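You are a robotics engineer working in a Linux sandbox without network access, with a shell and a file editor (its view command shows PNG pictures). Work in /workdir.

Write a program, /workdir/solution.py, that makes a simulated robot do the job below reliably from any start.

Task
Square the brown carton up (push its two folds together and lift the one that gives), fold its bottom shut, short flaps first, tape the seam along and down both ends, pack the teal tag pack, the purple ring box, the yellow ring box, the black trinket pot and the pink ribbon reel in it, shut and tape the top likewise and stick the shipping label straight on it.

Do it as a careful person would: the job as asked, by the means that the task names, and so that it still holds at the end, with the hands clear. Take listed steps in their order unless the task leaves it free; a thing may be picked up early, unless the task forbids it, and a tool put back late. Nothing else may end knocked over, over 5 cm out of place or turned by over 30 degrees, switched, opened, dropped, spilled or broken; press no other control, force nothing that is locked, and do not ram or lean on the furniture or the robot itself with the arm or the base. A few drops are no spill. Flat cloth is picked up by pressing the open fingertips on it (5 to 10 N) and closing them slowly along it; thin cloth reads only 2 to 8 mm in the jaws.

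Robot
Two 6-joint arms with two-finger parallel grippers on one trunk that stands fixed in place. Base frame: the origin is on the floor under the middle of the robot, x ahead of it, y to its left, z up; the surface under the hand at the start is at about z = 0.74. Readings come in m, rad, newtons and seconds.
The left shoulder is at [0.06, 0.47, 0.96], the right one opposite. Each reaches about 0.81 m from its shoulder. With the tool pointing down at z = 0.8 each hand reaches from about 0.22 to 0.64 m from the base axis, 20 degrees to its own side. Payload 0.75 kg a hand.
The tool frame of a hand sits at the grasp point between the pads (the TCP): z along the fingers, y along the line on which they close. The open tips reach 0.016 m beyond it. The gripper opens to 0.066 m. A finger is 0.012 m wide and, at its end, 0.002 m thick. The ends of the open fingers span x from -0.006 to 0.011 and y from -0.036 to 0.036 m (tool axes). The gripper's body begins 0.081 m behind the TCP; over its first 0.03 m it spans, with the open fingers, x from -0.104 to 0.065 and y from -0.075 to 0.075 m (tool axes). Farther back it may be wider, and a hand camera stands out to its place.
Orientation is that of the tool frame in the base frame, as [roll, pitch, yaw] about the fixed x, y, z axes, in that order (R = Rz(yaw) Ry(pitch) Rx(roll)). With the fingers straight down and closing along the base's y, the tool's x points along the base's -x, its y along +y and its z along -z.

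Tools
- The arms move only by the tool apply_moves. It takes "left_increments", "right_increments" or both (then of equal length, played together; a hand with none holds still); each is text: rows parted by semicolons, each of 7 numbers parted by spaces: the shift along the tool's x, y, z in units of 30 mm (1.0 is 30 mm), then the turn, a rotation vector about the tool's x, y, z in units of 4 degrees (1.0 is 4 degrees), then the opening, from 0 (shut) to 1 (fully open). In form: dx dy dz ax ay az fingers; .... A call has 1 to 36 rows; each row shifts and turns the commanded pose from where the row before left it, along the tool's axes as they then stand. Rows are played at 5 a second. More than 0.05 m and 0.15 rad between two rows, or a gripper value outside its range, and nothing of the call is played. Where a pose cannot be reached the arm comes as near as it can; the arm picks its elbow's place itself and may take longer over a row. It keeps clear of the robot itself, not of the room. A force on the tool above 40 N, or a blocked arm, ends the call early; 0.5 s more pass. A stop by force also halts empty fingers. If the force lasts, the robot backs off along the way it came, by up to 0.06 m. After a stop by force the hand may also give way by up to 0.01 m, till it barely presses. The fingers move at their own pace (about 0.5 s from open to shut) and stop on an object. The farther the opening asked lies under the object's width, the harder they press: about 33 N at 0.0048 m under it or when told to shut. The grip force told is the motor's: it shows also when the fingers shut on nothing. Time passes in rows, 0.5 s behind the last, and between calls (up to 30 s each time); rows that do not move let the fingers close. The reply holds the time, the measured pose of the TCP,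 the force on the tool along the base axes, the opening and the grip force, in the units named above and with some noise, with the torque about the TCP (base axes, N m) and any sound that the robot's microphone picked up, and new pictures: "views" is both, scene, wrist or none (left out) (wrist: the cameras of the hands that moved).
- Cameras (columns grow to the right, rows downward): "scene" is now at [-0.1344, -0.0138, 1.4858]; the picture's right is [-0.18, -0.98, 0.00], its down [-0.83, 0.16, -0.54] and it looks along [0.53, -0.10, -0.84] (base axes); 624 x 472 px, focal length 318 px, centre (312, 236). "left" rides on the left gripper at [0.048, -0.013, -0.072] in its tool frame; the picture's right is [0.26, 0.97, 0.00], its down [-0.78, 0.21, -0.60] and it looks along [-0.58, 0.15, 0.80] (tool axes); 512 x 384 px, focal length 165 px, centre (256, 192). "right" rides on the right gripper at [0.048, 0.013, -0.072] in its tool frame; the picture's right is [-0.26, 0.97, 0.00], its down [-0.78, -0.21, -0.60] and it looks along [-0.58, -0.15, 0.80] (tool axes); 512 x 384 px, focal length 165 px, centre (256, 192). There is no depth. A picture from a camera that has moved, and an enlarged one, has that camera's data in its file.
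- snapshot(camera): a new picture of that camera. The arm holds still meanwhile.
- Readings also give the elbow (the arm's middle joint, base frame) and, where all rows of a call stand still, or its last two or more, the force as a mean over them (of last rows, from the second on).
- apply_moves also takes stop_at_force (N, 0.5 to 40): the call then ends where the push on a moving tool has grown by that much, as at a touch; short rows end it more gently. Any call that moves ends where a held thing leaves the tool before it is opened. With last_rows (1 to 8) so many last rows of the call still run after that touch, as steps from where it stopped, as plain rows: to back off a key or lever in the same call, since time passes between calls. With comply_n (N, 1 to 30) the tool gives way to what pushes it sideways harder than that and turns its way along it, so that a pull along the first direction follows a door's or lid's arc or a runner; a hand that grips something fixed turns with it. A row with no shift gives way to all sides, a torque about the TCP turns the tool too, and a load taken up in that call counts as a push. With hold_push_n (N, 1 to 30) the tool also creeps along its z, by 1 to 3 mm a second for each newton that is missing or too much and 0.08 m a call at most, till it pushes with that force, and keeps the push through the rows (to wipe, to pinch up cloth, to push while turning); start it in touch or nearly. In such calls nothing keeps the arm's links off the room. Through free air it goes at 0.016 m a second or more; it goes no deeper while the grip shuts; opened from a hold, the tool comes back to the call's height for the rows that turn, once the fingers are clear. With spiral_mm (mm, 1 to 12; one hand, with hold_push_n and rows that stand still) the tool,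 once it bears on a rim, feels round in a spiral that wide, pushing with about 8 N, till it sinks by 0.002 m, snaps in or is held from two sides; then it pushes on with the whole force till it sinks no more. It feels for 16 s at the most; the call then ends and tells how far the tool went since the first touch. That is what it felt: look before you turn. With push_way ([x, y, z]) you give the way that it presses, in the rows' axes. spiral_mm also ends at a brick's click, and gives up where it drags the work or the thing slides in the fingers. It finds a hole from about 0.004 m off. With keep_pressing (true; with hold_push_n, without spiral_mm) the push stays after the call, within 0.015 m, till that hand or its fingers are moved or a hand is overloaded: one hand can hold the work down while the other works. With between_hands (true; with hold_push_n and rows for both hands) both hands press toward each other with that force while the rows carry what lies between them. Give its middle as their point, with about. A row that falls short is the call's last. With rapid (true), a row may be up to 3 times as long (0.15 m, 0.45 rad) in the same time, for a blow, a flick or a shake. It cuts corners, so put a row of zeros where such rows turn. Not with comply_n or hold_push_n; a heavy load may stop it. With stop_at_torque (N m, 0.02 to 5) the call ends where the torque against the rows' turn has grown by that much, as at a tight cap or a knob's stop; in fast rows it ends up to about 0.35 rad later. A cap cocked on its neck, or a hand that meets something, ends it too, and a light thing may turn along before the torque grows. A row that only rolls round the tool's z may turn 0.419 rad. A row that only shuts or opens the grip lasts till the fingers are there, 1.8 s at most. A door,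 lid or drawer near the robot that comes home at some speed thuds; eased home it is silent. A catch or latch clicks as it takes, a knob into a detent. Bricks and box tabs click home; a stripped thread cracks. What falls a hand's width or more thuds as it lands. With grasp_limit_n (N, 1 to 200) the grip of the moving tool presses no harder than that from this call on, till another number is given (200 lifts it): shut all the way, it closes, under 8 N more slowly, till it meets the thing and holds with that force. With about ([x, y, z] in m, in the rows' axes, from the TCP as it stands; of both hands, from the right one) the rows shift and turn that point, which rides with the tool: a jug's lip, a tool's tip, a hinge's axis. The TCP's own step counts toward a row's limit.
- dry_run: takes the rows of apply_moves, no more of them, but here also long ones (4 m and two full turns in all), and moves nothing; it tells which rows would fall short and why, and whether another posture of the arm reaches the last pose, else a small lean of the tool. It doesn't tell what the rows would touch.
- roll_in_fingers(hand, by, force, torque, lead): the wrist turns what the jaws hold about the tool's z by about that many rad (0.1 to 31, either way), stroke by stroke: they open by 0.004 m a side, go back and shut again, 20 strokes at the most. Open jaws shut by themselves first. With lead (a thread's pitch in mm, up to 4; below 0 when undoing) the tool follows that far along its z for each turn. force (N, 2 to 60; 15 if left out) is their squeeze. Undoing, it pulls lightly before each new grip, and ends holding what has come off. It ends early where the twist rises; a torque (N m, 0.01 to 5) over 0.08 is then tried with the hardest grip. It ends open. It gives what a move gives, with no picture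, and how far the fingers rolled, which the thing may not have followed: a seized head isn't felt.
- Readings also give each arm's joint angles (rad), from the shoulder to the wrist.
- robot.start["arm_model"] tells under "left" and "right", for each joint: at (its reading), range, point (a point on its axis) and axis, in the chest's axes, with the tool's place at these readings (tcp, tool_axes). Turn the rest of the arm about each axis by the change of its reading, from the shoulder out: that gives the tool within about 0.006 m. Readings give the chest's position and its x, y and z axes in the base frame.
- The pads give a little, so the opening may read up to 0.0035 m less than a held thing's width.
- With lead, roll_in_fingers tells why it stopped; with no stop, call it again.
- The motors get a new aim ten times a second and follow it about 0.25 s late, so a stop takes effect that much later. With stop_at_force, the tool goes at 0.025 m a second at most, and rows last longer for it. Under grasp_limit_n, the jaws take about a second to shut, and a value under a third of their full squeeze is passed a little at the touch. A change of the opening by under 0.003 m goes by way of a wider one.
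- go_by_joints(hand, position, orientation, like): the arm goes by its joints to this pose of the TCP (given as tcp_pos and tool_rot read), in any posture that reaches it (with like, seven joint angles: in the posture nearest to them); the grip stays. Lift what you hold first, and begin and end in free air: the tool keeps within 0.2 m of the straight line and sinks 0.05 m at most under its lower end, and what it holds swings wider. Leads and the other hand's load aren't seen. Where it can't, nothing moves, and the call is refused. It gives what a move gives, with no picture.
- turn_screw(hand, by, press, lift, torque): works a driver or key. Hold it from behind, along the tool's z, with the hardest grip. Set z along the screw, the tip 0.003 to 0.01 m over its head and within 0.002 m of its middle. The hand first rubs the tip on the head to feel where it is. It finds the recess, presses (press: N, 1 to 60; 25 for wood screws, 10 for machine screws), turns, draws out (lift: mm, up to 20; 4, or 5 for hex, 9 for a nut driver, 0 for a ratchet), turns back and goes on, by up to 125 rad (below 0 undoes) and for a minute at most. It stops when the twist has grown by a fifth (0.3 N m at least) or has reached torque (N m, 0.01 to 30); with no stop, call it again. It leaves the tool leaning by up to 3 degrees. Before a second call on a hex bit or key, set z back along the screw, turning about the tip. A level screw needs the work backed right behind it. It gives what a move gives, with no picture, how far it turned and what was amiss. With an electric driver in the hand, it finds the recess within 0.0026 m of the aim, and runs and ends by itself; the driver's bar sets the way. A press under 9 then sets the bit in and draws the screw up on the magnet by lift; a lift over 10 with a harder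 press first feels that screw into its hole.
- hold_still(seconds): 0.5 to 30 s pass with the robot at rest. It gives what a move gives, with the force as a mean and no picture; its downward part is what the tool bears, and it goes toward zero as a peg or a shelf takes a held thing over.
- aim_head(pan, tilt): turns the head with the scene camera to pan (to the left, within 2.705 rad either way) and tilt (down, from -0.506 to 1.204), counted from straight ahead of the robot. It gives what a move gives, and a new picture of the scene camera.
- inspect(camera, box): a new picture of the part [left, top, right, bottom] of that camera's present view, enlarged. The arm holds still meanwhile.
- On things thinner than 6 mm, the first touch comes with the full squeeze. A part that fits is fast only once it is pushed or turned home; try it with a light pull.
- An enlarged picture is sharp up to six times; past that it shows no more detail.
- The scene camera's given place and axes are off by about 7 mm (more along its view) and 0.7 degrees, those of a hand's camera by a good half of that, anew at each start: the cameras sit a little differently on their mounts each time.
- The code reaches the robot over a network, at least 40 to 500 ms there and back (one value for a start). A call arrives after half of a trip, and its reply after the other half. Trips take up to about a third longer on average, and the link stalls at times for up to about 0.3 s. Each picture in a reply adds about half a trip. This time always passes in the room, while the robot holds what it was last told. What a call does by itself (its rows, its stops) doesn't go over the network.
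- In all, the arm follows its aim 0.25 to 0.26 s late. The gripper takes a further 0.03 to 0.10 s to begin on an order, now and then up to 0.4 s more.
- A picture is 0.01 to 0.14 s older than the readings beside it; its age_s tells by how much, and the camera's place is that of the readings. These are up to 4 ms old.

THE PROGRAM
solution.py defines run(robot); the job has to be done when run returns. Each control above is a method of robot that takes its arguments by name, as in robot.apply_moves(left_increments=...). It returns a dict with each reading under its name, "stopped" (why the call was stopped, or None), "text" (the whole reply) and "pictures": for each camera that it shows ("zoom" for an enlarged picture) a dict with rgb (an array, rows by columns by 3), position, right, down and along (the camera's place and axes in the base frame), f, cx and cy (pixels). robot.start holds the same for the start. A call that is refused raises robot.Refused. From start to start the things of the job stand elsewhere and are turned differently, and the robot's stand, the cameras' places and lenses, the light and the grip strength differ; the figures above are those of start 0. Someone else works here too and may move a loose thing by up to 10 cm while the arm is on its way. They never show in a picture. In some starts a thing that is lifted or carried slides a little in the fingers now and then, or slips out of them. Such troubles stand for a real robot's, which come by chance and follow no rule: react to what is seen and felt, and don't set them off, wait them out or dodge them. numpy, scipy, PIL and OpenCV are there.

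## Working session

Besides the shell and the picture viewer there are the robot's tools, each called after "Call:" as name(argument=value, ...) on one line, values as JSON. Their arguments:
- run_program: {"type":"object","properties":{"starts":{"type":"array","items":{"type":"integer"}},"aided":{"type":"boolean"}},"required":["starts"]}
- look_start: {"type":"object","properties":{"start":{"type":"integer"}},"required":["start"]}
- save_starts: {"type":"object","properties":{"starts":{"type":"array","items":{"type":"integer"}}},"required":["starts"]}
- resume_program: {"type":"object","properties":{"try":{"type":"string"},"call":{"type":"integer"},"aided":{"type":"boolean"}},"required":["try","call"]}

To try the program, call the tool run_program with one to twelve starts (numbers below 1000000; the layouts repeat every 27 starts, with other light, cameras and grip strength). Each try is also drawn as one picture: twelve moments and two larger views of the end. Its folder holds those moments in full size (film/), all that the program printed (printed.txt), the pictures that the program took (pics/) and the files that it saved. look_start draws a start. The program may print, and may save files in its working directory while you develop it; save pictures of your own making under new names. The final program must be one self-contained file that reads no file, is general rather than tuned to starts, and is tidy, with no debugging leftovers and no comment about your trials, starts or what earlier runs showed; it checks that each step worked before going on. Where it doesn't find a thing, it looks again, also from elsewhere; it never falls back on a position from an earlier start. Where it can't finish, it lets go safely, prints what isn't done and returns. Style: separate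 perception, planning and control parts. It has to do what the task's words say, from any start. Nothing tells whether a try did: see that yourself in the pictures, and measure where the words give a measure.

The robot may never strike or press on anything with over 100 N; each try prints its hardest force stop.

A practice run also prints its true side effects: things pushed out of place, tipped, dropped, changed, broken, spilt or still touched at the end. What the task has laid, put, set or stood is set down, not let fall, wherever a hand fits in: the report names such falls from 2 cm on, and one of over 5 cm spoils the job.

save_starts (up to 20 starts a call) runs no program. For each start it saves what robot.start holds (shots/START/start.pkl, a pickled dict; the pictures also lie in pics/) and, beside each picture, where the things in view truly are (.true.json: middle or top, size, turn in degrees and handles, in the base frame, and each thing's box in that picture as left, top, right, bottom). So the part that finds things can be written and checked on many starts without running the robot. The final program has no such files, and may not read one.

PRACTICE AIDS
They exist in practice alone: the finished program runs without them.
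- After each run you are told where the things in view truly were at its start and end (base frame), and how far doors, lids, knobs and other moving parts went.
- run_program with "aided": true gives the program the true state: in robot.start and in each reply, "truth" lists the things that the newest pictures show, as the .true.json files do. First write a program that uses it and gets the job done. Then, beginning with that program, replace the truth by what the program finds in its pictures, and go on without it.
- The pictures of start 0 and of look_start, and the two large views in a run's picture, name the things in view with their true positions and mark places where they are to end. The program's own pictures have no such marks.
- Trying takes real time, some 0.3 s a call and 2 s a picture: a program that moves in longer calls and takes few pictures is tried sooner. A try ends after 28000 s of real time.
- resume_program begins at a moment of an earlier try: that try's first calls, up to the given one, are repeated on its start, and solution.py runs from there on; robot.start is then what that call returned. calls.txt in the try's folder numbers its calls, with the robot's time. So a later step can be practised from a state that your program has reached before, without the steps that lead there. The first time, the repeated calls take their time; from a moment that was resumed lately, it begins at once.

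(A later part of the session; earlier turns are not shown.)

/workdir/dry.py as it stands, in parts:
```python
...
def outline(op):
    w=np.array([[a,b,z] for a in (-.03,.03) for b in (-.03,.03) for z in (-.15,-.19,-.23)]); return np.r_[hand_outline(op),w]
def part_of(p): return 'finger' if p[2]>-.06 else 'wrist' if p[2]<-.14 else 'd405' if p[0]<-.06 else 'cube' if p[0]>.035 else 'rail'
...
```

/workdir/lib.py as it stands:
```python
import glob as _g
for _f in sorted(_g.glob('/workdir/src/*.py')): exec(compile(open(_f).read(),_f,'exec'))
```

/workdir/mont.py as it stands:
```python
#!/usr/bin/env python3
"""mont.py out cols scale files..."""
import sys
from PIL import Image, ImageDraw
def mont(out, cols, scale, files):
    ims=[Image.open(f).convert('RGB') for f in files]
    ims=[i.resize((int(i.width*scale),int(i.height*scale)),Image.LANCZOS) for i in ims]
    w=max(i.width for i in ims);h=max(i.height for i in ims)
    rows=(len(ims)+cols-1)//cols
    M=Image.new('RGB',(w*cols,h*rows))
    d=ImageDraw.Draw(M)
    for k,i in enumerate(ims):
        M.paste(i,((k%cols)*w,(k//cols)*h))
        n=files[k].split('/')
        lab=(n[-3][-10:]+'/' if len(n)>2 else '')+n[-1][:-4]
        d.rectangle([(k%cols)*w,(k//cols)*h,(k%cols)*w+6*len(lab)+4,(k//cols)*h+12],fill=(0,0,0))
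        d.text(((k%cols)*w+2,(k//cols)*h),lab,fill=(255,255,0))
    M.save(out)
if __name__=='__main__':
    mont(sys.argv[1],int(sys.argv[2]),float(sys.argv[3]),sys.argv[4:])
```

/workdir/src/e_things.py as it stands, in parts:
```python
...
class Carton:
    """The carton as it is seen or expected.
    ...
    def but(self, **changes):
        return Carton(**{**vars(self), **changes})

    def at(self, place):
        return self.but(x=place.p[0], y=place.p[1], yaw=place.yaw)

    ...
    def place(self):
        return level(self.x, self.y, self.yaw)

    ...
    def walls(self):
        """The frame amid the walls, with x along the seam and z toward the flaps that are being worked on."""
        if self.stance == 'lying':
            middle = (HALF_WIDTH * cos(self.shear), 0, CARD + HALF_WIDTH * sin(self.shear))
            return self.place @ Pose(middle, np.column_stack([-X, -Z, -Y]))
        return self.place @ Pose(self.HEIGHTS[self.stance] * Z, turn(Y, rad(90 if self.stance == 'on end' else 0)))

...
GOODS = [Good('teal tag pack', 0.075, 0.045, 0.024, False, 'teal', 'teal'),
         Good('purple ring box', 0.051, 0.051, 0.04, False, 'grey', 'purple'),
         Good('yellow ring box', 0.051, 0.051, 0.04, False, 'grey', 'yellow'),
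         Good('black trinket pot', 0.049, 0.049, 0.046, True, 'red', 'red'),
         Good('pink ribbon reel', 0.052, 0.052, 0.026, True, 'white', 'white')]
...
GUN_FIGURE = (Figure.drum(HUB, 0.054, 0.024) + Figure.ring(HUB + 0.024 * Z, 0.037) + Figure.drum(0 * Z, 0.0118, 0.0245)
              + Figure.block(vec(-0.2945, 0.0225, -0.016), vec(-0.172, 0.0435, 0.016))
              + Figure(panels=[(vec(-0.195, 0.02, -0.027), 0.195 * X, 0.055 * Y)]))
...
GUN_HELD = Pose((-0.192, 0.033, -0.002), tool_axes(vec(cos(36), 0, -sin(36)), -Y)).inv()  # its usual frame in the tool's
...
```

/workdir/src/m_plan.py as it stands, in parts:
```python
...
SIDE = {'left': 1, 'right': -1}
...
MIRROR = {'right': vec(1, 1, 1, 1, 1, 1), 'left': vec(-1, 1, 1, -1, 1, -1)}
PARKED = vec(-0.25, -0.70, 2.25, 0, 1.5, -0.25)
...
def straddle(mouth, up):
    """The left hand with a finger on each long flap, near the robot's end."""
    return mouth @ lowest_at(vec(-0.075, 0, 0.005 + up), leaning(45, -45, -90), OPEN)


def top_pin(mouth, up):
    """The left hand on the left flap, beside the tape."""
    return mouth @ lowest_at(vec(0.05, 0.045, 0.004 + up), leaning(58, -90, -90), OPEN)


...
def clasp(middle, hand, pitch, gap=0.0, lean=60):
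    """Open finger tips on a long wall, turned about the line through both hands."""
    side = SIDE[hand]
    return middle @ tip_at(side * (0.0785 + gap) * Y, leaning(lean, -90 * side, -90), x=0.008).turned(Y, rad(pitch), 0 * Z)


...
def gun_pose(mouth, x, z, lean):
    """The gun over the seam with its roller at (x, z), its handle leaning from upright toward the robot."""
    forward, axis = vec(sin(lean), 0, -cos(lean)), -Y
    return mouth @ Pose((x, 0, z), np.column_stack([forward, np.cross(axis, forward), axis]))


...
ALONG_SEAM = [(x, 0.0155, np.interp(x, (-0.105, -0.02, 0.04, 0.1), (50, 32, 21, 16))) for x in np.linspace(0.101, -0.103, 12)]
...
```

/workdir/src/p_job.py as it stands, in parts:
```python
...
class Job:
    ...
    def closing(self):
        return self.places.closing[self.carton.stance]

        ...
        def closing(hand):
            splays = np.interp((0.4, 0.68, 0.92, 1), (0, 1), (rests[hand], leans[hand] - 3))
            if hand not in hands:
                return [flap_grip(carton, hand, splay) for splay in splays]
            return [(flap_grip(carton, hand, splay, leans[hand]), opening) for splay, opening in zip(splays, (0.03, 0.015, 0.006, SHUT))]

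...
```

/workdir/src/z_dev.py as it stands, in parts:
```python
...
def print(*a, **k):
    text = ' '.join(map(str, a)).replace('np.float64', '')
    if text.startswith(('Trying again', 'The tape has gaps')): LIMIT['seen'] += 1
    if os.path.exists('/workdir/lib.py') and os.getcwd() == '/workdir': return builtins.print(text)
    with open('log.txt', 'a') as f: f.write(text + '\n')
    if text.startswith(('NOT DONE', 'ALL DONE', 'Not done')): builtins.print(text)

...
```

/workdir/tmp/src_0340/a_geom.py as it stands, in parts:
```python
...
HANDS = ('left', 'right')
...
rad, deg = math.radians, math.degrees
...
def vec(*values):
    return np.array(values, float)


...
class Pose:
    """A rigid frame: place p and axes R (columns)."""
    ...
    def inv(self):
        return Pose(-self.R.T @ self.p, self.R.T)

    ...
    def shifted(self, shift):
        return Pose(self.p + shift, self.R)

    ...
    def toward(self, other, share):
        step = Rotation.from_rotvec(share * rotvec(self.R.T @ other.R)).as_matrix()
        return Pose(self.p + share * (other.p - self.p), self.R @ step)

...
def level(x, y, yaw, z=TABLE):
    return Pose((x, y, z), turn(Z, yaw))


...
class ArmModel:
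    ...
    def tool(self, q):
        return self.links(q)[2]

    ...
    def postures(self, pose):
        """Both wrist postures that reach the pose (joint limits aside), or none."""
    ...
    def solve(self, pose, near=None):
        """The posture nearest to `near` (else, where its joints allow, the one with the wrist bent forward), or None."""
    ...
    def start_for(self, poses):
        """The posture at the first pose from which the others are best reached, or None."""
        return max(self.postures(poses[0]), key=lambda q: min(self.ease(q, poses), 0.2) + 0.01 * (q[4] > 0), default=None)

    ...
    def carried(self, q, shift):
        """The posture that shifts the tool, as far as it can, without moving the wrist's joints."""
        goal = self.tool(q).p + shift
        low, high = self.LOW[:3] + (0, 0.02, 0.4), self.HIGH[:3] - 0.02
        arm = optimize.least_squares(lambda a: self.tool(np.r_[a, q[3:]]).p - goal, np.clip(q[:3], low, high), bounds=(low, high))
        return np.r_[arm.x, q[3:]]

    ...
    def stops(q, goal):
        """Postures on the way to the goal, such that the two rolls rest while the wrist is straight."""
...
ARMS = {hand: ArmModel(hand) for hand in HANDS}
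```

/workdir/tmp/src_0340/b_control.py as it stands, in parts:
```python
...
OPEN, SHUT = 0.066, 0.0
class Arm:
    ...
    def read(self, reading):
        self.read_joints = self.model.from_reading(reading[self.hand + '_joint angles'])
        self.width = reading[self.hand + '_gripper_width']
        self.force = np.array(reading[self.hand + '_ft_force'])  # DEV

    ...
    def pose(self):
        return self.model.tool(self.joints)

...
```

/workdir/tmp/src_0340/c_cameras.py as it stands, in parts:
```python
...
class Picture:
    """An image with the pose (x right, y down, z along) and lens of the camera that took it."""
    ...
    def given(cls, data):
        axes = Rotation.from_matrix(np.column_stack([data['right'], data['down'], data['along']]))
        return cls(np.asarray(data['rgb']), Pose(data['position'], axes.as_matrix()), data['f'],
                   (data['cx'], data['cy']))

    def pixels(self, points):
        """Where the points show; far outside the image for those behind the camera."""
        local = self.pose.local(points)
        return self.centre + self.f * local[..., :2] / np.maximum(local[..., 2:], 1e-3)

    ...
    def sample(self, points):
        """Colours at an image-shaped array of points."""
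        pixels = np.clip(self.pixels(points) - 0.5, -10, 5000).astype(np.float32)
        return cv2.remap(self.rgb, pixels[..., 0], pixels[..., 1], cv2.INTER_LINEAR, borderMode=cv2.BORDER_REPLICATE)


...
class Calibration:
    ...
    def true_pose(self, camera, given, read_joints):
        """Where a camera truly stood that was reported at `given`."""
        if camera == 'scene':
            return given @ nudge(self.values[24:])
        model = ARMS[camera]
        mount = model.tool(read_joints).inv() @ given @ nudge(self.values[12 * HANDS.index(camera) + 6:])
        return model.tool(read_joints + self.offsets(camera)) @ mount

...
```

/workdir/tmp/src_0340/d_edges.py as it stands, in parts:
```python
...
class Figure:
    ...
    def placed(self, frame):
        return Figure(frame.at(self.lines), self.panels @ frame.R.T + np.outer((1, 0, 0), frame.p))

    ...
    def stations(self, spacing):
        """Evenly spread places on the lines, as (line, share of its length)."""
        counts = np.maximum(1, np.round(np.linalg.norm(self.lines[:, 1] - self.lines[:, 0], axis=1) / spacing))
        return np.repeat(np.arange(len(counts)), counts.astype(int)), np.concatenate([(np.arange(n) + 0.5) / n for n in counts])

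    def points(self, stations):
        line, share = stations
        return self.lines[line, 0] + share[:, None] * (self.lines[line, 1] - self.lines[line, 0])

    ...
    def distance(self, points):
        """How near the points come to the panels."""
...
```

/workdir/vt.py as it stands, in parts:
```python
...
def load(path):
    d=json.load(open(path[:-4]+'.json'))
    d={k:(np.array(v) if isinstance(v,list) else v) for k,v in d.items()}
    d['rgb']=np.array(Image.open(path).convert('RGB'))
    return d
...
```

View /workdir/runs/079_start2/film.png

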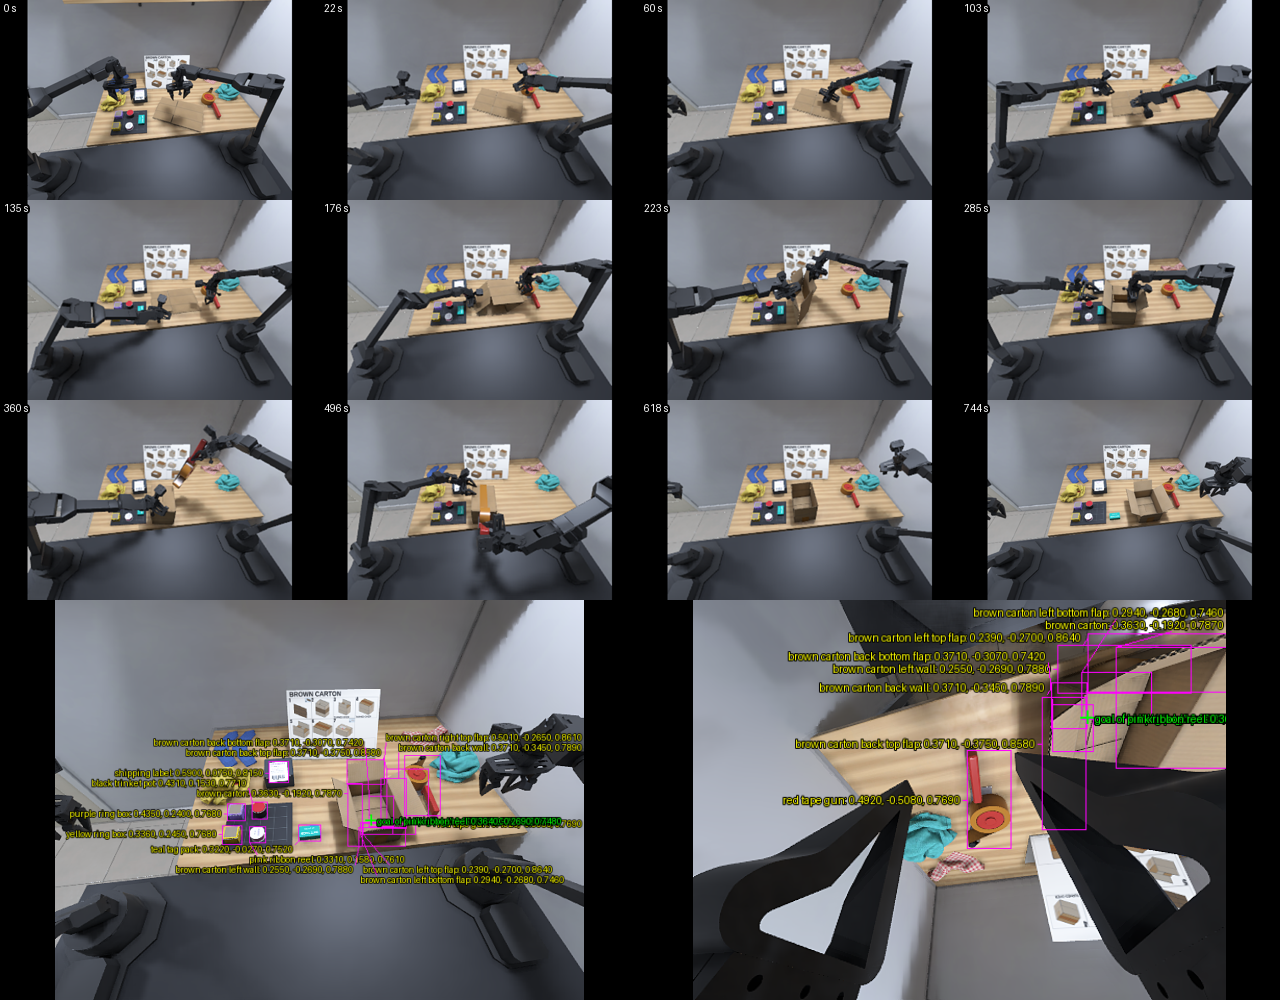

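```bash
cd /workdir && ./py <<'EOF'
import dry
from dry import outline, part_of, near
for s,c in (('2',Carton('upended',.365,-.092,rad(-8))),('7',Carton('upended',.361,-.088,rad(-8))),('0',Carton('upended',.351,-.112,rad(3)))):
    mouth=c.mouth; M=ARMS['left']
    st=ck('079_start%s/'%s+{'2':'ck_0168gun','7':'ck_0154gun','0':'ck_0171gun'}[s]); q=st['arms']['left']['posture']
    print(s,'straddle',np.degrees(q).round())
    for P in (straddle(mouth,.05),straddle(mouth,.07).shifted(vec(-.03,.12,0))): q=M.solve(P,q); print('  ',np.degrees(q).round())
    print('  pin',[np.degrees(x).round() for x in M.postures(top_pin(mouth,.07).shifted(.05*Y))])
    G=GUN_FIGURE.placed(gun_pose(mouth,*ALONG_SEAM[8])); pts=G.points(G.stations(.01)); O=outline(OPEN)
    R=(gun_pose(mouth,*ALONG_SEAM[8])@GUN_HELD.inv()).at(outline(.022))
    g=min(M.postures(top_pin(mouth,.07).shifted(.05*Y)),key=lambda x:np.abs(x-q).sum())
    for t in np.linspace(0,1,7):
        P=M.tool(q+(g-q)*t).at(O); D=spatial.distance.cdist(P,pts); print('    ',round(t,2),round(D.min()*1000),part_of(O[D.min(1).argmin()]),round(spatial.distance.cdist(P,R).min()*1000),M.tool(q+(g-q)*t))
    for up in (.02,0):
        P=top_pin(mouth,up).at(O); D=spatial.distance.cdist(P,pts); print('    up',up,round(D.min()*1000),part_of(O[D.min(1).argmin()]))
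EOF
grep -n "" runs/079_start2/calls.txt | sed -n '212,220p;286,293p' | cut -c1-200; ls runs/079_start2 | head -300 | tr '\n' ' '
```

```text
2 straddle [ -73.   27.   89. -144.  -25.  131.]
   [ -72.   23.   85. -154.  -31.  143.]
   [ -70.   -0.  114. -150.  -25.  140.]
  pin [array([-38.,  30.,  78., -63.,  56.,  90.]), array([-38.,  30.,  78., 117., -56., -90.])]
     0.0 67 finger 82 [0.257 0.043 0.997] pointing [ 0.43 -0.56 -0.71]
     0.17 36 finger 49 [0.311 0.002 1.034] pointing [ 0.49 -0.7  -0.52]
     0.33 19 finger 48 [ 0.348 -0.028  1.062] pointing [ 0.45 -0.82 -0.36]
     0.5 4 finger 59 [ 0.372 -0.046  1.074] pointing [ 0.34 -0.9  -0.27]
     0.67 5 finger 81 [ 0.389 -0.048  1.065] pointing [ 0.19 -0.94 -0.28]
     0.83 22 finger 116 [ 0.405 -0.032  1.036] pointing [ 0.03 -0.93 -0.38]
     1.0 71 finger 164 [0.422 0.005 0.994] pointing [-0.12 -0.84 -0.53]
    up 0.02 55 finger
    up 0 52 finger
7 straddle [ -73.   27.   90. -142.  -26.  128.]
   [ -72.   22.   87. -153.  -31.  142.]
   [ -71.   -1.  115. -150.  -25.  139.]
  pin [array([-38.,  29.,  80., -63.,  56.,  91.]), array([-38.,  29.,  80., 117., -56., -89.])]
     0.0 67 finger 82 [0.253 0.047 0.997] pointing [ 0.43 -0.56 -0.71]
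     0.17 36 finger 49 [0.306 0.006 1.033] pointing [ 0.48 -0.7  -0.52]
     0.33 20 finger 47 [ 0.343 -0.024  1.061] pointing [ 0.45 -0.82 -0.36]
     0.5 3 finger 59 [ 0.368 -0.041  1.072] pointing [ 0.34 -0.9  -0.28]
     0.67 4 finger 81 [ 0.385 -0.044  1.063] pointing [ 0.19 -0.94 -0.29]
     0.83 22 finger 117 [ 0.401 -0.028  1.035] pointing [ 0.03 -0.92 -0.38]
     1.0 71 finger 164 [0.418 0.009 0.994] pointing [-0.12 -0.84 -0.53]
    up 0.02 55 finger
    up 0 52 finger
0 straddle [ -77.   35.   75. -138.  -39.  118.]
   [ -78.   31.   72. -144.  -44.  125.]
   [ -78.    7.  105. -137.  -38.  116.]
  pin [array([-43.,  23.,  89., -66.,  40.,  87.]), array([-43.,  23.,  89., 114., -40., -93.])]
     0.0 67 finger 82 [0.242 0.008 0.997] pointing [ 0.53 -0.47 -0.71]
     0.17 43 finger 60 [ 0.289 -0.023  1.021] pointing [ 0.55 -0.62 -0.56]
     0.33 31 finger 58 [ 0.325 -0.044  1.04 ] pointing [ 0.52 -0.73 -0.44]
     0.5 8 finger 71 [ 0.351 -0.054  1.048] pointing [ 0.44 -0.82 -0.37]
     0.67 10 finger 94 [ 0.37  -0.052  1.042] pointing [ 0.32 -0.87 -0.37]
     0.83 34 finger 129 [ 0.385 -0.037  1.023] pointing [ 0.18 -0.89 -0.42]
     1.0 76 finger 171 [ 0.398 -0.005  0.994] pointing [ 0.04 -0.85 -0.53]
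    up 0.02 55 finger
    up 0 52 finger
212:212 424.4 s snapshot
213:213 427.2 s apply_moves
214:214 427.4 s snapshot
215:215 431.1 s apply_moves
216:216 433.6 s apply_moves
217:217 434.7 s apply_moves
218:218 436.5 s apply_moves
219:219 438.1 s apply_moves
220:220 438.2 s snapshot
286:286 570.4 s apply_moves
287:287 575.0 s apply_moves
288:288 577.0 s apply_moves
289:289 578.7 s apply_moves
290:290 580.6 s apply_moves
291:291 586.2 s apply_moves
292:292 588.8 s apply_moves
293:293 588.9 s inspect
calls.txt ck_0000.pkl ck_0029.pkl ck_0037.pkl ck_0050.pkl ck_0061.pkl ck_0075.pkl ck_0089.pkl ck_0098.pkl ck_0123.pkl ck_0124.pkl ck_0132.pkl ck_0168gun.pkl ck_0240edge.pkl ck_0274.pkl ck_0279.pkl ck_0292.pkl ck_0305.pkl ck_0306.pkl ck_0314.pkl ck_0329.pkl ck_0330.pkl ck_0336.pkl ck_0349.pkl ck_0355end.pkl film film.png log.txt p0038.pic p0039.pic p0040.pic p0042.pic p0051.pic p0053.pic p0062.pic p0066.pic p0076.pic p0079.pic p0090.pic p0092.pic p0099.pic p0101.pic p0108.pic p0110.pic p0124.pic p0125.pic p0127.pic p0133.pic p0135.pic p0156.pic p0275.pic p0280.pic p0282.pic p0293.pic p0295.pic p0306.pic p0307.pic p0309.pic p0315.pic p0317.pic p0330.pic p0332.pic p0338.pic p0351.pic pics printed.txt solution.py t0276.pic t0276_near.png t0276_seam.png t0278.pic t0278_far.png v0030_1.jpg v0031_2.jpg v0032_3.jpg v0033_4.jpg v0034_5.jpg v0034_6.jpg v0035_7.jpg v0036_10.jpg v0036_8.jpg v0036_9.jpg v0037_11.jpg v0038_12.jpg v0039_13.jpg v0039_14.jpg v0040_15.jpg v0042_16.jpg v0051_17.jpg v0053_18.jpg v0062_19.jpg v0066_20.jpg v0076_21.jpg v0079_22.jpg v0090_23.jpg v0092_24.jpg v0099_25.jpg v0101_26.jpg v0108_27.jpg v0110_28.jpg v0124_29.jpg v0125_30.jpg v0127_31.jpg v0133_32.jpg v0135_33.jpg v0156_34.jpg v0156_35.jpg v0157_36.jpg v0160_37.jpg v0166_38.jpg v0171_39.jpg v0173_40.jpg v0175_41.jpg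 v0177_42.jpg v0179_43.jpg v0181_44.jpg v0183_45.jpg v0185_46.jpg v0187_47.jpg v0189_48.jpg v0191_49.jpg v0193_50.jpg v0195_51.jpg v0197_52.jpg v0200_53.jpg v0202_54.jpg v0204_55.jpg v0206_56.jpg v0208_57.jpg v0210_58.jpg v0212_59.jpg v0214_60.jpg v0220_61.jpg v0222_62.jpg v0224_63.jpg v0226_64.jpg v0228_65.jpg v0230_66.jpg v0232_67.jpg v0234_68.jpg v0236_69.jpg v0238_70.jpg v0240_71.jpg v0242_72.jpg v0244_73.jpg v0246_74.jpg v0248_75.jpg v0250_76.jpg v0252_77.jpg v0254_78.jpg v0256_79.jpg v0258_80.jpg v0260_81.jpg v0262_82.jpg v0264_83.jpg v0275_84.jpg v0280_85.jpg v0282_86.jpg v0293_87.jpg v0295_88.jpg v0306_89.jpg v0307_90.jpg v0309_91.jpg v0315_92.jpg v0317_93.jpg v0330_94.jpg v0331_95.jpg v0332_96.jpg v0335_97.jpg v0337_98.jpg v0338_99.jpg v0341_100.jpg v0350_101.jpg v0351_102.jpg v0354_103.jpg 
```

```bash
cd /workdir && ./py <<'EOF'
for n in ('079_start2/ck_0279','079_start2/ck_0292','079_start2/ck_0305','079_start7/ck_0262'):
    st=ck(n)
    for h,a in st['arms'].items(): print(n,h,np.degrees(a['posture']).round(),np.degrees(a['read_joints']).round())
print(st['reading']['text'])
print(ck('079_start2/ck_0292')['reading']['text'])
for s,n in (('2','ck_0279'),('7','ck_0249')):
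  st=ck('079_start%s/%s'%(s,n)); c=st['job']['carton']; goal=c.but(stance='on end').at(st['job']['places'].closing['on end'])
  start,end=(Pose(k.walls.p,k.place.R) for k in (c,goal))
  for h in HANDS:
    M=ARMS[h]
    def hands(frame,share,gap=0): return clasp(frame,h,-50+share*90,gap,60)
    way=[hands(Pose((*start.toward(end,t).p[:2],start.p[2]+.06),start.toward(end,t).R),t) for t in np.linspace(0,1,7)]
    q=M.start_for([hands(start,0,.04),*way]); print(s,h,np.degrees(q).round())
    for P in way+[hands(end,1),hands(end,1,.03),hands(end,1,.05).shifted(.12*Z)]: q=M.solve(P,q)
    print('   end',np.degrees(q).round())
    back=M.carried(q,-.05*M.tool(q).R[:,2]); up=M.carried(back,max(0,1.02-M.tool(back).p[2])*Z)
    for x in [back,up,*M.stops(up,PARKED*MIRROR[h])]: print('     ',np.degrees(x).round(),M.tool(x))
EOF
```

```text
079_start2/ck_0279 left [ 17. -41. 130.  -2.  85.  17.] [ 17. -41. 131.  -1.  85.  18.]
079_start2/ck_0279 right [-15. -41. 129.   1.  86. -15.] [-16. -41. 129.   2.  86. -12.]
079_start2/ck_0292 left [  -5.   -7.  119.  114.  -19. -100.] [  -5.   -8.  120.  115.  -20. -100.]
079_start2/ck_0292 right [ -16.  -20.  130. -125.  -39.   87.] [ -16.  -20.  129. -123.  -39.   91.]
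079_start2/ck_0305 left [ 16. -41. 130.  -1.  85.  16.] [ 16. -41. 131.  -1.  85.  17.]
079_start2/ck_0305 right [-15. -41. 129.   1.  86. -15.] [-15. -41. 129.   2.  85. -11.]
079_start7/ck_0262 left [ 15. -41. 130.  -1.  86.  15.] [ 17. -42. 130.  -4.  87.  15.]
079_start7/ck_0262 right [-15. -41. 129.   1.  86. -15.] [-16. -41. 129.   1.  85. -14.]
time: 572.1
left_tcp_pos: [0.2182, 0.5045, 1.0313]
left_tool_rot: [-3.098, 0.096, -3.1]
left_ft_force: [1.6, -0.2, 1.8]
left_moment: [0.03, 0.01, 0.02]
left_gripper_width: 0.0661
left_grasp_force: 0.1
left_joint angles: [-0.298, -0.726, 0.0, 2.276, 0.066, 1.511, -0.26]
left_elbow: [-0.0898, 0.4254, 1.2236]
right_tcp_pos: [0.227, -0.5136, 1.0354]
right_tool_rot: [-3.128, 0.124, 3.116]
right_ft_force: [1.8, 0.1, 1.8]
right_moment: [-0.04, 0.0, -0.03]
right_gripper_width: 0.0656
right_grasp_force: 0.1
right_joint angles: [-0.272, -0.716, 0.0, 2.26, 0.016, 1.475, -0.246]
right_elbow: [-0.0843, -0.427, 1.2242]
left joints allow a turn about the tool's z of: [2.793, -3.316]
right joints allow a turn about the tool's z of: [3.316, -2.793]
chest position: [-0.0001, 0.0, 0.96]
chest axes: [[1.0, 0.0, 0.0], [0.0, 1.0, 0.0], [0.0, 0.0, 1.0]]
head pan, tilt: [-0.12, 0.88]
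time: 588.8
left_tcp_pos: [0.5148, 0.3713, 1.0576]
left_tool_rot: [2.96, 1.061, 2.496]
left_ft_force: [3.4, -0.7, 0.1]
left_moment: [-0.02, -0.04, 0.04]
left_gripper_width: 0.0662
left_grasp_force: 0.0
left_joint angles: [0.082, -0.134, 0.0, 2.087, -2.002, -0.344, 1.745]
left_elbow: [0.0817, 0.4691, 1.2673]
right_tcp_pos: [0.4346, -0.4675, 1.046]
right_tool_rot: [-2.847, 0.914, -2.349]
right_ft_force: [4.5, 0.7, 0.7]
right_moment: [0.05, -0.01, -0.02]
right_gripper_width: 0.0657
right_grasp_force: 0.0
right_joint angles: [-0.278, -0.351, 0.0, 2.258, -2.154, -0.681, 1.593]
right_elbow: [0.017, -0.4541, 1.261]
left joints allow a turn about the tool's z of: [4.712, -1.222]
right joints allow a turn about the tool's z of: [1.396, -4.538]
chest position: [0.0, 0.0, 0.96]
chest axes: [[1.0, 0.0, 0.0], [0.0, 1.0, 0.0], [0.0, 0.0, 1.0]]
head pan, tilt: [-0.12, 0.878]
2 left [-45.  31. 117.  40. -44.  33.]
   end [ -34.   29.   87.  106.  -69. -114.]
      [ -28.   23.   93.  106.  -69. -114.] [0.401 0.082 1.004] pointing [-0.24 -0.89 -0.38]
      [ -28.   21.   93.  106.  -69. -114.] [0.401 0.082 1.02 ] pointing [-0.23 -0.9  -0.38]
      [ -9.  -6. 109.  59. -20. -57.] [0.555 0.329 1.191] pointing [ 0.9  -0.44 -0.03]
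      [ -9.  -6. 109.  59.  20. -57.] [0.559 0.447 1.122] pointing [ 0.91  0.15 -0.38]
      [ 14. -40. 129.  -0.  86.  14.] [0.225 0.512 1.035] pointing [ 0.09  0.02 -1.  ]
2 right [ 25.  17. 152. -37. -63. -47.]
   end [   9.   17.  107. -115.  -87.   98.]
      [   1.   13.  109. -115.  -87.   98.] [ 0.401 -0.282  1.004] pointing [-0.19  0.9  -0.39]
      [   1.   10.  109. -115.  -87.   98.] [ 0.401 -0.282  1.02 ] pointing [-0.17  0.9  -0.4 ]
      [ -7. -15. 119. -57. -20.  42.] [ 0.526 -0.465  1.185] pointing [ 0.98  0.18 -0.04]
      [ -7. -15. 119. -57.  20.  42.] [ 0.495 -0.578  1.113] pointing [ 0.83 -0.39 -0.4 ]
      [-14. -40. 129.   0.  86. -14.] [ 0.225 -0.512  1.035] pointing [ 0.09 -0.02 -1.  ]
7 left [-45.  30. 119.  40. -45.  34.]
   end [ -34.   29.   87.  106.  -69. -114.]
      [ -28.   23.   93.  106.  -69. -114.] [0.401 0.082 1.004] pointing [-0.24 -0.89 -0.38]
      [ -28.   21.   93.  106.  -69. -114.] [0.401 0.082 1.02 ] pointing [-0.23 -0.9  -0.38]
      [ -9.  -6. 109.  59. -20. -57.] [0.555 0.329 1.191] pointing [ 0.9  -0.44 -0.03]
      [ -9.  -6. 109.  59.  20. -57.] [0.559 0.447 1.122] pointing [ 0.91  0.15 -0.38]
      [ 14. -40. 129.  -0.  86.  14.] [0.225 0.512 1.035] pointing [ 0.09  0.02 -1.  ]
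7 right [ 27.  17. 153. -34. -63. -48.]
   end [   9.   17.  107. -115.  -87.   98.]
      [   1.   13.  109. -115.  -87.   98.] [ 0.401 -0.282  1.004] pointing [-0.19  0.9  -0.39]
      [   1.   10.  109. -115.  -87.   98.] [ 0.401 -0.282  1.02 ] pointing [-0.17  0.9  -0.4 ]
      [ -7. -15. 119. -57. -20.  42.] [ 0.526 -0.465  1.185] pointing [ 0.98  0.18 -0.04]
      [ -7. -15. 119. -57.  20.  42.] [ 0.495 -0.578  1.113] pointing [ 0.83 -0.39 -0.4 ]
      [-14. -40. 129.   0.  86. -14.] [ 0.225 -0.512  1.035] pointing [ 0.09 -0.02 -1.  ]
```

```bash
cd /workdir && python3 mont.py tmp/m.png 3 0.9 runs/079_start2/v0335_97.jpg runs/079_start2/v0341_100.jpg runs/079_start2/v0354_103.jpg runs/079_start2/t0278_far.png runs/079_start2/v0175_41.jpg runs/079_start2/v0258_80.jpg; ls runs/079_start2/pics | tail -12
```

```text
382_zoom.json
382_zoom.png
383_zoom.json
383_zoom.png
386_left.json
386_left.png
395_zoom.json
395_zoom.png
396_zoom.json
396_zoom.png
400_right.json
400_right.png
```

View /workdir/tmp/m.png

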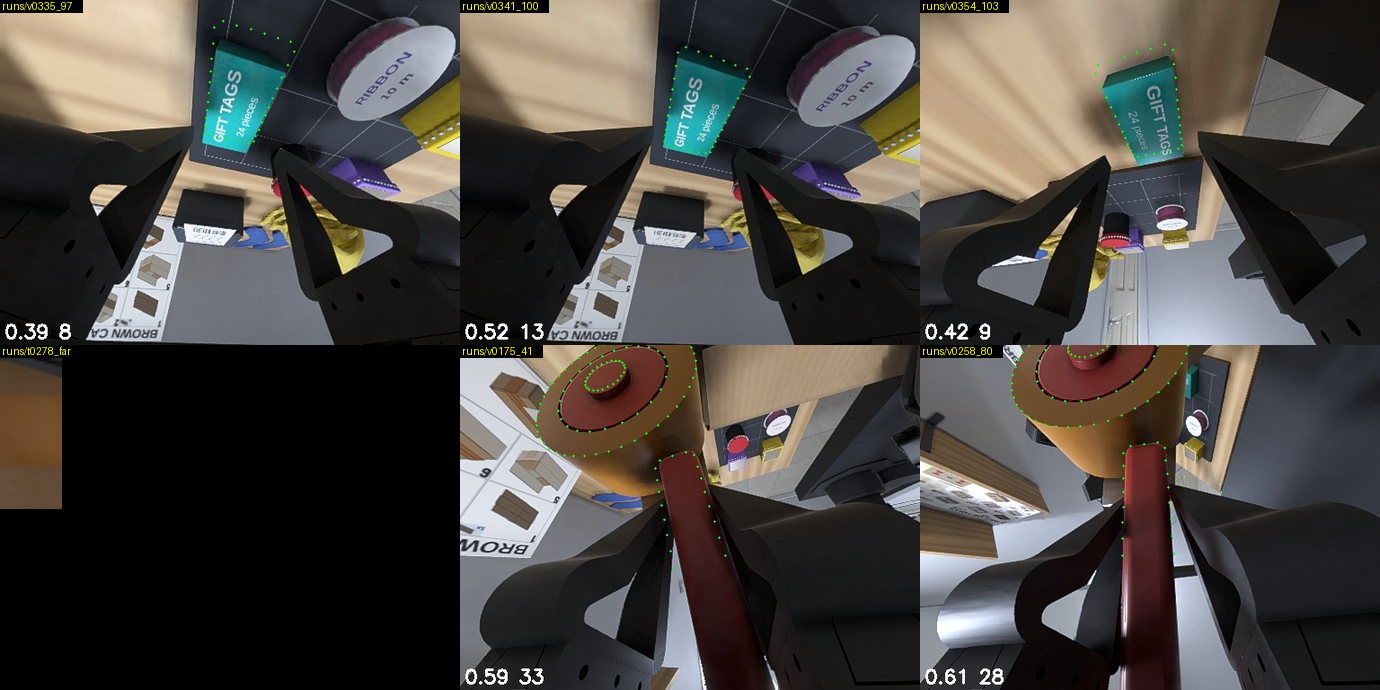

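```bash
cd /workdir && python3 - <<'EOF'
import json,glob
for s in (0,2,7,9,11):
  for f in glob.glob('shots/%d/pics/*scene.true.json'%s):
    t=json.load(open(f)); t=t if isinstance(t,list) else t.get('things',t)
    print(s,[(o['name'][:8],o.get('size')) for o in t if o['name'].split()[0] in ('teal','purple','yellow','pink','black','shipping')])
EOF
./py <<'EOF'
import json
for n,cam in (('386_left','left'),('400_right','right')):
    pass
import glob
print(sorted(glob.glob('runs/079_start2/pics/3[789]*.png'))[-12:])
print(open('runs/079_start2/pics/400_right.json').read())
EOF
```

```text
0 [('teal tag', [0.075, 0.045, 0.024]), ('purple r', [0.051, 0.051, 0.04]), ('yellow r', [0.051, 0.051, 0.04]), ('black tr', [0.049, 0.049, 0.046]), ('pink rib', [0.052, 0.052, 0.026]), ('shipping', [0.076, 0.114, 0.0]), ('black wo', [0.2, 0.25, 0.008])]
2 [('teal tag', [0.075, 0.045, 0.024]), ('purple r', [0.051, 0.051, 0.04]), ('yellow r', [0.051, 0.051, 0.04]), ('black tr', [0.049, 0.049, 0.046]), ('pink rib', [0.052, 0.052, 0.026]), ('shipping', [0.076, 0.114, 0.0]), ('black wo', [0.2, 0.25, 0.008])]
7 [('teal tag', [0.075, 0.045, 0.024]), ('purple r', [0.051, 0.051, 0.04]), ('yellow r', [0.051, 0.051, 0.04]), ('black tr', [0.049, 0.049, 0.046]), ('pink rib', [0.052, 0.052, 0.026]), ('shipping', [0.076, 0.114, 0.0]), ('black wo', [0.2, 0.25, 0.008])]
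9 [('teal tag', [0.075, 0.045, 0.024]), ('purple r', [0.051, 0.051, 0.04]), ('yellow r', [0.051, 0.051, 0.04]), ('black tr', [0.049, 0.049, 0.046]), ('pink rib', [0.052, 0.052, 0.026]), ('shipping', [0.076, 0.114, 0.0]), ('black wo', [0.2, 0.25, 0.008])]
11 [('teal tag', [0.075, 0.045, 0.024]), ('purple r', [0.051, 0.051, 0.04]), ('yellow r', [0.051, 0.051, 0.04]), ('black tr', [0.049, 0.049, 0.046]), ('pink rib', [0.052, 0.052, 0.026]), ('shipping', [0.076, 0.114, 0.0])]
['runs/079_start2/pics/374_zoom.png', 'runs/079_start2/pics/375_zoom.png', 'runs/079_start2/pics/376_zoom.png', 'runs/079_start2/pics/380_left.png', 'runs/079_start2/pics/382_zoom.png', 'runs/079_start2/pics/383_zoom.png', 'runs/079_start2/pics/386_left.png', 'runs/079_start2/pics/395_zoom.png', 'runs/079_start2/pics/396_zoom.png']
{"position": [0.3051, -0.0945, 0.8693], "right": [-0.9399, 0.3289, 0.0923], "down": [0.2743, 0.5658, 0.7775], "along": [0.2036, 0.7561, -0.6221], "f": 165.0, "cx": 256.0, "cy": 192.0, "age_s": 0.022}
```

```bash
cd /workdir && ./py <<'EOF'
import json
from PIL import Image
def wristpic(run,n,hand,st):
    j=json.load(open('runs/%s/pics/%s.json'%(run,n))); j['rgb']=np.array(Image.open('runs/%s/pics/%s.png'%(run,n)).convert('RGB')); p=Picture.given(j)
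    mount=Pose((0.048,-0.013*SIDE[hand],-0.072),Rotation.from_matrix(np.column_stack([(0.26*SIDE[hand],0.97,0),(-0.78,0.21*SIDE[hand],-0.60),(-0.58,0.15*SIDE[hand],0.80)])).as_matrix())
    q=ARMS[hand].solve(p.pose@mount.inv()); cal=st['eyes']['calibration']
    return Picture(p.rgb,cal.true_pose(hand,p.pose,q),p.f,p.centre,st['eyes']['gains'][hand])
st=ck('079_start2/ck_0349'); ims=[]
for n,hand,F in (('380_left','left',level(.377,.072,rad(87),.748)),('400_right','right',level(.322,-.027,0,.74))):
    p=wristpic('079_start2',n,hand,st); im=cv2.resize(p.rgb,None,fx=3,fy=3,interpolation=cv2.INTER_CUBIC)
    for a,b in GOODS[0].body.placed(F).lines: cv2.line(im,*[tuple(int(v) for v in 3*p.pixels(x)) for x in (a,b)],(255,0,0),1)
    ims.append(im[:620,500:1100]); print(p.pose,p.gains, p.sample(F.at(np.array([[[0.012,0.025,.024],[0,0,.024],[-.015,-.02,.024]]])))*p.gains)
cv2.imwrite('tmp/m.png',np.hstack(ims)[...,::-1])
EOF
```

```text
[0.31  0.058 0.878] pointing [ 0.79  0.13 -0.6 ] [2.6027 2.8302 2.619 ] [[[ 41.6438 300.     285.4762]
  [104.1096 566.0377 544.7619]
  [327.9452 636.7925 602.381 ]]]
[ 0.31  -0.097  0.864] pointing [ 0.16  0.76 -0.63] [1.1047 1.0135 0.9091] [[[ 75.1163 146.9595 137.2727]
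  [ 41.9767  98.3108  90.9091]
  [ 23.1977  86.1486  79.0909]]]
```

View /workdir/tmp/m.png

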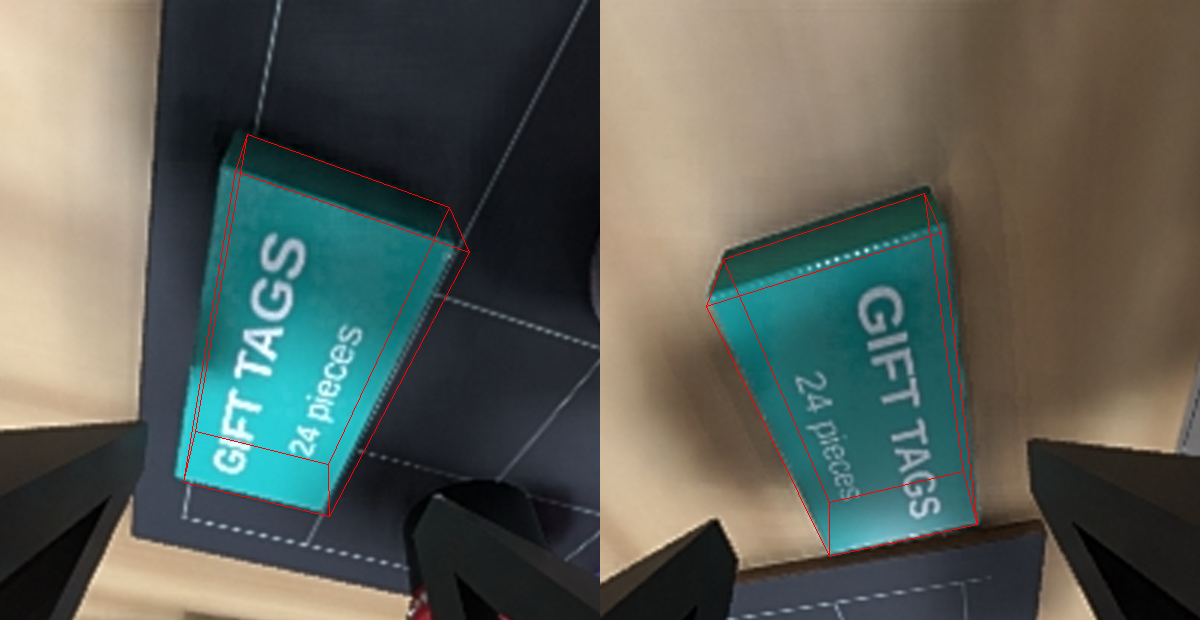

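```bash
cd /workdir && sed -n '280,293p' runs/079_start2/calls.txt | tr '\n' ';'; echo; sed -n '250,263p' runs/079_start7/calls.txt | tr '\n' ';'; echo; sed -n '381,394p' runs/079_start0/calls.txt | tr '\n' ';'; grep -h MISS runs/07[2-9]*/log.txt; ./py <<'EOF'
for s in '270':
    import glob
    st=ck(sorted(glob.glob('runs/079_start%s/ck_*end.pkl'%s))[0][5:-4])
    for h,a in st['arms'].items(): print(s,h,np.degrees(a['offsets']).round(1))
EOF
```

```text
280 555.1 s inspect;281 564.4 s apply_moves;282 564.5 s inspect;283 566.7 s apply_moves;284 567.7 s apply_moves;285 568.8 s apply_moves;286 570.4 s apply_moves;287 575.0 s apply_moves;288 577.0 s apply_moves;289 578.7 s apply_moves;290 580.6 s apply_moves;291 586.2 s apply_moves;292 588.8 s apply_moves;293 588.9 s inspect;
250 534.7 s inspect;251 544.2 s apply_moves;252 544.5 s inspect;253 547.0 s apply_moves;254 548.2 s apply_moves;255 549.4 s apply_moves;256 551.0 s apply_moves;257 555.7 s apply_moves;258 558.0 s apply_moves;259 559.5 s apply_moves;260 561.5 s apply_moves;261 570.0 s apply_moves;262 572.1 s apply_moves;263 572.4 s inspect;
381 774.8 s inspect;382 784.8 s apply_moves;383 784.9 s inspect;384 786.9 s apply_moves;385 787.9 s apply_moves;386 788.9 s apply_moves;387 790.3 s apply_moves;388 794.8 s apply_moves;389 796.8 s apply_moves;390 798.3 s apply_moves;391 800.1 s apply_moves;392 808.3 s apply_moves;393 810.3 s apply_moves;394 810.4 s inspect;  MISS right 0.019 [ 0.365  -0.2667  0.9621] [ 0.368  -0.2738  0.945 ]
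  MISS right 0.06 [ 0.4381 -0.523   0.802 ] [ 0.3802 -0.5138  0.79  ]
  MISS right 0.059 [ 0.4381 -0.523   0.763 ] [ 0.3814 -0.5155  0.7792]
  MISS right 0.095 [ 0.3821 -0.5223  0.802 ] [ 0.2896 -0.5038  0.7902]
  MISS right 0.093 [ 0.3821 -0.5223  0.763 ] [ 0.2906 -0.5107  0.7782]
  MISS right 0.584 [ 0.5319 -0.0863  1.0449] [ 0.4141 -0.47    1.4687]
  MISS left 0.042 [0.2557 0.0333 0.997 ] [0.2549 0.0272 1.0386]
  MISS right 0.02 [ 0.365  -0.2667  0.9621] [ 0.364  -0.2737  0.9431]
  MISS left 0.104 [0.4217 0.0049 0.9943] [ 0.3469 -0.0242  1.0609]
  MISS left 0.325 [0.2253 0.5122 1.0353] [0.5179 0.372  1.0604]
  MISS right 0.211 [ 0.2253 -0.5122  1.0353] [ 0.4321 -0.4691  1.0425]
2 left [ 0.1  0.2 -0.4 -1.2  0.3 -0.4]
2 right [ 0.1 -0.2  0.5 -1.4  0.3 -3.8]
7 left [-1.   0.3 -0.5  1.9 -0.8  1.2]
7 right [-0.5  0.1  0.1  0.2  1.1 -2.1]
0 left [ 1.1  0.1 -0.4 -2.9  0.8  1.2]
0 right [-0.9 -0.1 -0.2  2.   0.9  0.3]
```

```bash
cd /workdir && grep -il "goal" shots/*/pics/*.json start0/pics/*.json 2>/dev/null | head; python3 - <<'EOF'
import json,glob
t=json.load(open(glob.glob('shots/7/pics/*scene.true.json')[0])); t=t if isinstance(t,list) else t.get('things',t)
for o in t:
    if o['name'].split()[0] in ('shipping','teal') or 'feed' in o['name']: print(o)
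EOF
cat exp/e46.py | tail -30; ls runs/079_start2/pics | head -30 | tr '\n' ' '; python3 - <<'EOF'
from PIL import Image
im=Image.open('/workdir/runs/079_start2/pics/026_zoom.png'); print(im.size)
EOF
```

```text
{'name': 'teal tag pack', 'centre': [0.54, 0.212, 0.76], 'size': [0.075, 0.045, 0.024], 'yaw': -90.0, 'tilt': 0, 'foot_top_z': [0.748, 0.772], 'box': [201, 211, 226, 228]}
{'name': 'shipping label', 'centre': [0.66, 0.194, 0.815], 'size': [0.076, 0.114, 0.0], 'yaw': -89.0, 'tilt': 0, 'foot_top_z': [0.814, 0.816], 'box': [209, 170, 227, 195]}
def run(robot):
    d,eyes,st=begin(robot)
    relay=Pose((0.32,-0.02,TABLE)); name='yellow ring box'; h,w,x,y,tilt=GOODS[name]
    S=upbox(eyes); F=Pose((0.362,-0.096,TABLE)); P=nip(F,h,-50); Q=nip(relay,h,-50); d.left.opening=0.066
    d.glide({'left':[ARMS['left'].start_for([P.shifted(z*(Z+Y)),Q]) for z in (0.12,0.05)]}); d.go({'left':P.shifted(0.03*(Y+0.5*Z))}); d.go({'left':P},speed=0.06); print(d.grip('left',0))
    d.move({'left':[P.shifted(0.015*Z),Q.shifted(0.015*Z),Q]},speed=0.07); d.grip('left',0.066); d.go({'left':[Q.shifted(0.07*(Z+Y))]}); park(d,['left'])
    S=upbox(eyes); t=T(name); F=Pose((*t['centre'][:2],TABLE)); ln=-15
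    P=nip(F,h,ln); slot=S@Pose((x,y,0.008+0.003+0.025*math.sin(rad(tilt))),turn(Y,-np.sign(x)*rad(tilt))); Q=nip(slot,h,ln); d.right.opening=0.066
    hi=P.turned(X,rad(10)-rad(ln)).shifted(0.18*Z); d.glide({'right':[hi,P.shifted(0.06*Z)]}); d.go({'right':P.shifted(0.03*Z)}); d.go({'right':P},speed=0.06); w=d.grip('right',0); print(w)
    def above(z): return Q.shifted(z*Z-z*vec(0.2*np.sign(x),0.08*np.sign(y),0))
    d.go({'right':[P.shifted(0.05*Z),hi,above(0.18),above(0.06)]}); d.move({'right':[above(0.03),Q]},speed=0.05); show(d,'set',['right'])
    d.grip('right',w+0.009); d.go({'right':[above(0.05),above(0.17)]}); park(d)
    keep(eyes.zoom(S.at(0,0,0.05),0.15),'packed')
    checkpoint(d,eyes,'packed',G=st['G'])
    eyes.look('scene'); t=T('shipping label'); print(t)
    Lb=Pose(t['centre'],turn(Z,wrap(rad(t['yaw']+90))))
    keep(eyes.zoom(Lb.p,0.08),'label')
    def N(back,up=0,tau=66,o=0.024): return Lb@tip(vec(-0.057+0.012-back,0,up),*axes(tau,0,0),x=0.001)
    print(chk('left',[N(0.05),N(0)]),N(0).R.round(2))
    d.left.opening=0.024
    d.glide({'left':[N(0.06,0.1),N(0.05,0.01)]}); eyes.look('left')
    d.go({'left':N(0.025,0.0)},speed=0.05); d.go({'left':N(0)},speed=0.04); show(d,'at',['left']); eyes.look('left'); eyes.zoom(Lb.p,0.08)
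    checkpoint(d,eyes,'atlabel',G=st['G'],Lb=Lb)
    d.grip('left',0); show(d,'grip',['left']); eyes.look('left')
    for b,u in ((0.02,0.002),(0.06,0.005),(0.12,0.02),(0.12,0.08)):
        d.move({'left':N(b,u)},speed=0.05); show(d,'pull',['left']); print(T('shipping label')); eyes.look('left')
    eyes.zoom(Lb.at(-0.1,0,0.05),0.12)
000_left.json 000_left.png 000_right.json 000_right.png 000_scene.json 000_scene.png 001_scene.json 001_scene.png 004_left.json 004_left.png 005_right.json 005_right.png 009_left.json 009_left.png 010_right.json 010_right.png 013_left.json 013_left.png 014_right.json 014_right.png 018_left.json 018_left.png 019_right.json 019_right.png 023_left.json 023_left.png 024_right.json 024_right.png 028_left.json 028_left.png Traceback (most recent call last):
  File "<stdin>", line 2, in <module>
    fp = builtins.open(filename, "rb")
FileNotFoundError: [Errno 2] No such file or directory: '/workdir/runs/079_start2/pics/026_zoom.png'
```

```bash
cd /workdir && ls runs/079_start2/pics | grep zoom | head -6 | tr '\n' ' '; tail -22 runs/065_start7/printed.txt | cut -c1-260; ls runs/065_start7/pics | tail -24 | tr '\n' ' '; ls *.png tmp/*card* 2>/dev/null
```

```text
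031_zoom.json 031_zoom.png 032_zoom.json 032_zoom.png 033_zoom.json 033_zoom.png upbox [[0.368, -0.227, 0.74], [0.368, -0.227, 0.74], [0.368, -0.228, 0.74]] -1
0.0481
upbox [[0.368, -0.227, 0.74], [0.368, -0.227, 0.74], [0.368, -0.228, 0.74]] -1
0.048
[set] #638 r [ 0.317 -0.263  0.793] e[-1.  1. -0.] F[1. 0. 0.] w47.9 bw=92 lbf=90 bbf=90 lw=88 fbf=90 btf=-54 ltf=-26 rbf=90 ([0.365, -0.227, 0.748], -1.0) 
CHECKPOINT packed call 645 t 832.6
{'name': 'shipping label', 'centre': [0.66, 0.194, 0.815], 'size': [0.076, 0.114, 0.0], 'yaw': -89.0, 'tilt': 0, 'foot_top_z': [0.814, 0.816]}
[(array([-42.,  41., 103., 116.,  44., -55.]), np.float64(0.42)), (array([-38.,  46.,  93., 114.,  39., -49.]), np.float64(0.34))] [[-0.02  0.41  0.91]
 [ 1.    0.01  0.02]
 [ 0.    0.91 -0.41]]
[at] #654 l [0.599 0.191 0.819] e[-1. -0. -1.] F[-3.  3.  2.] w24.0 btf=-54 ltf=-26 bw=92 ([0.365, -0.227, 0.748], -1.0) 
CHECKPOINT atlabel call 656 t 844.7
[grip] #658 l [0.603 0.189 0.83 ] e[ 3. -2. 10.] F[-12.   5.  12.] w0.1 btf=-54 ltf=-26 bw=92 ([0.365, -0.227, 0.748], -1.0) 
[pull] #661 l [0.587 0.194 0.83 ] e[7. 3. 7.] F[ 4. -2.  1.] w0.1 btf=-54 ltf=-26 bw=92 ([0.365, -0.227, 0.748], -1.0) 
{'name': 'shipping label', 'centre': [0.646, 0.199, 0.825], 'size': [0.076, 0.114, 0.0], 'yaw': -88.0, 'tilt': 18, 'foot_top_z': [0.815, 0.836]}
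[pull] #664 l [0.542 0.192 0.823] e[ 1.  1. -3.] F[ 4. -2. -3.] w0.0 btf=-54 ltf=-26 bw=92 ftf=-58 ([0.365, -0.227, 0.748], -1.0) 
{'name': 'shipping label', 'centre': [0.601, 0.195, 0.814], 'size': [0.076, 0.114, 0.0], 'yaw': -88.0, 'tilt': 10, 'foot_top_z': [0.806, 0.823]}
[pull] #667 l [0.482 0.191 0.841] e[ 1.  1. -1.] F[ 3. -2. -3.] w0.0 btf=-54 ftf=-58 ltf=-26 bw=92 lw=88 ([0.365, -0.227, 0.748], -1.0) 
{'name': 'shipping label', 'centre': [0.532, 0.194, 0.805], 'size': [0.076, 0.114, 0.0], 'yaw': -88.0, 'tilt': 40, 'foot_top_z': [0.771, 0.838]}
[pull] #670 l [0.481 0.192 0.901] e[ 0.  2. -1.] F[ 0.  0. -3.] w0.0 btf=-54 ltf=-26 ftf=-58 bw=92 lw=88 ([0.365, -0.227, 0.748], -1.0) 
{'name': 'shipping label', 'centre': [0.533, 0.195, 0.868], 'size': [0.076, 0.114, 0.0], 'yaw': -88.0, 'tilt': 36, 'foot_top_z': [0.836, 0.899]}
717_zoom.json 717_zoom.png 718_scene.json 718_scene.png 719_zoom.json 719_zoom.png 722_left.json 722_left.png 727_left.json 727_left.png 728_zoom.json 728_zoom.png 731_left.json 731_left.png 734_left.json 734_left.png 737_left.json 737_left.png 740_left.json 740_left.png 743_left.json 743_left.png 744_zoom.json 744_zoom.png 
```

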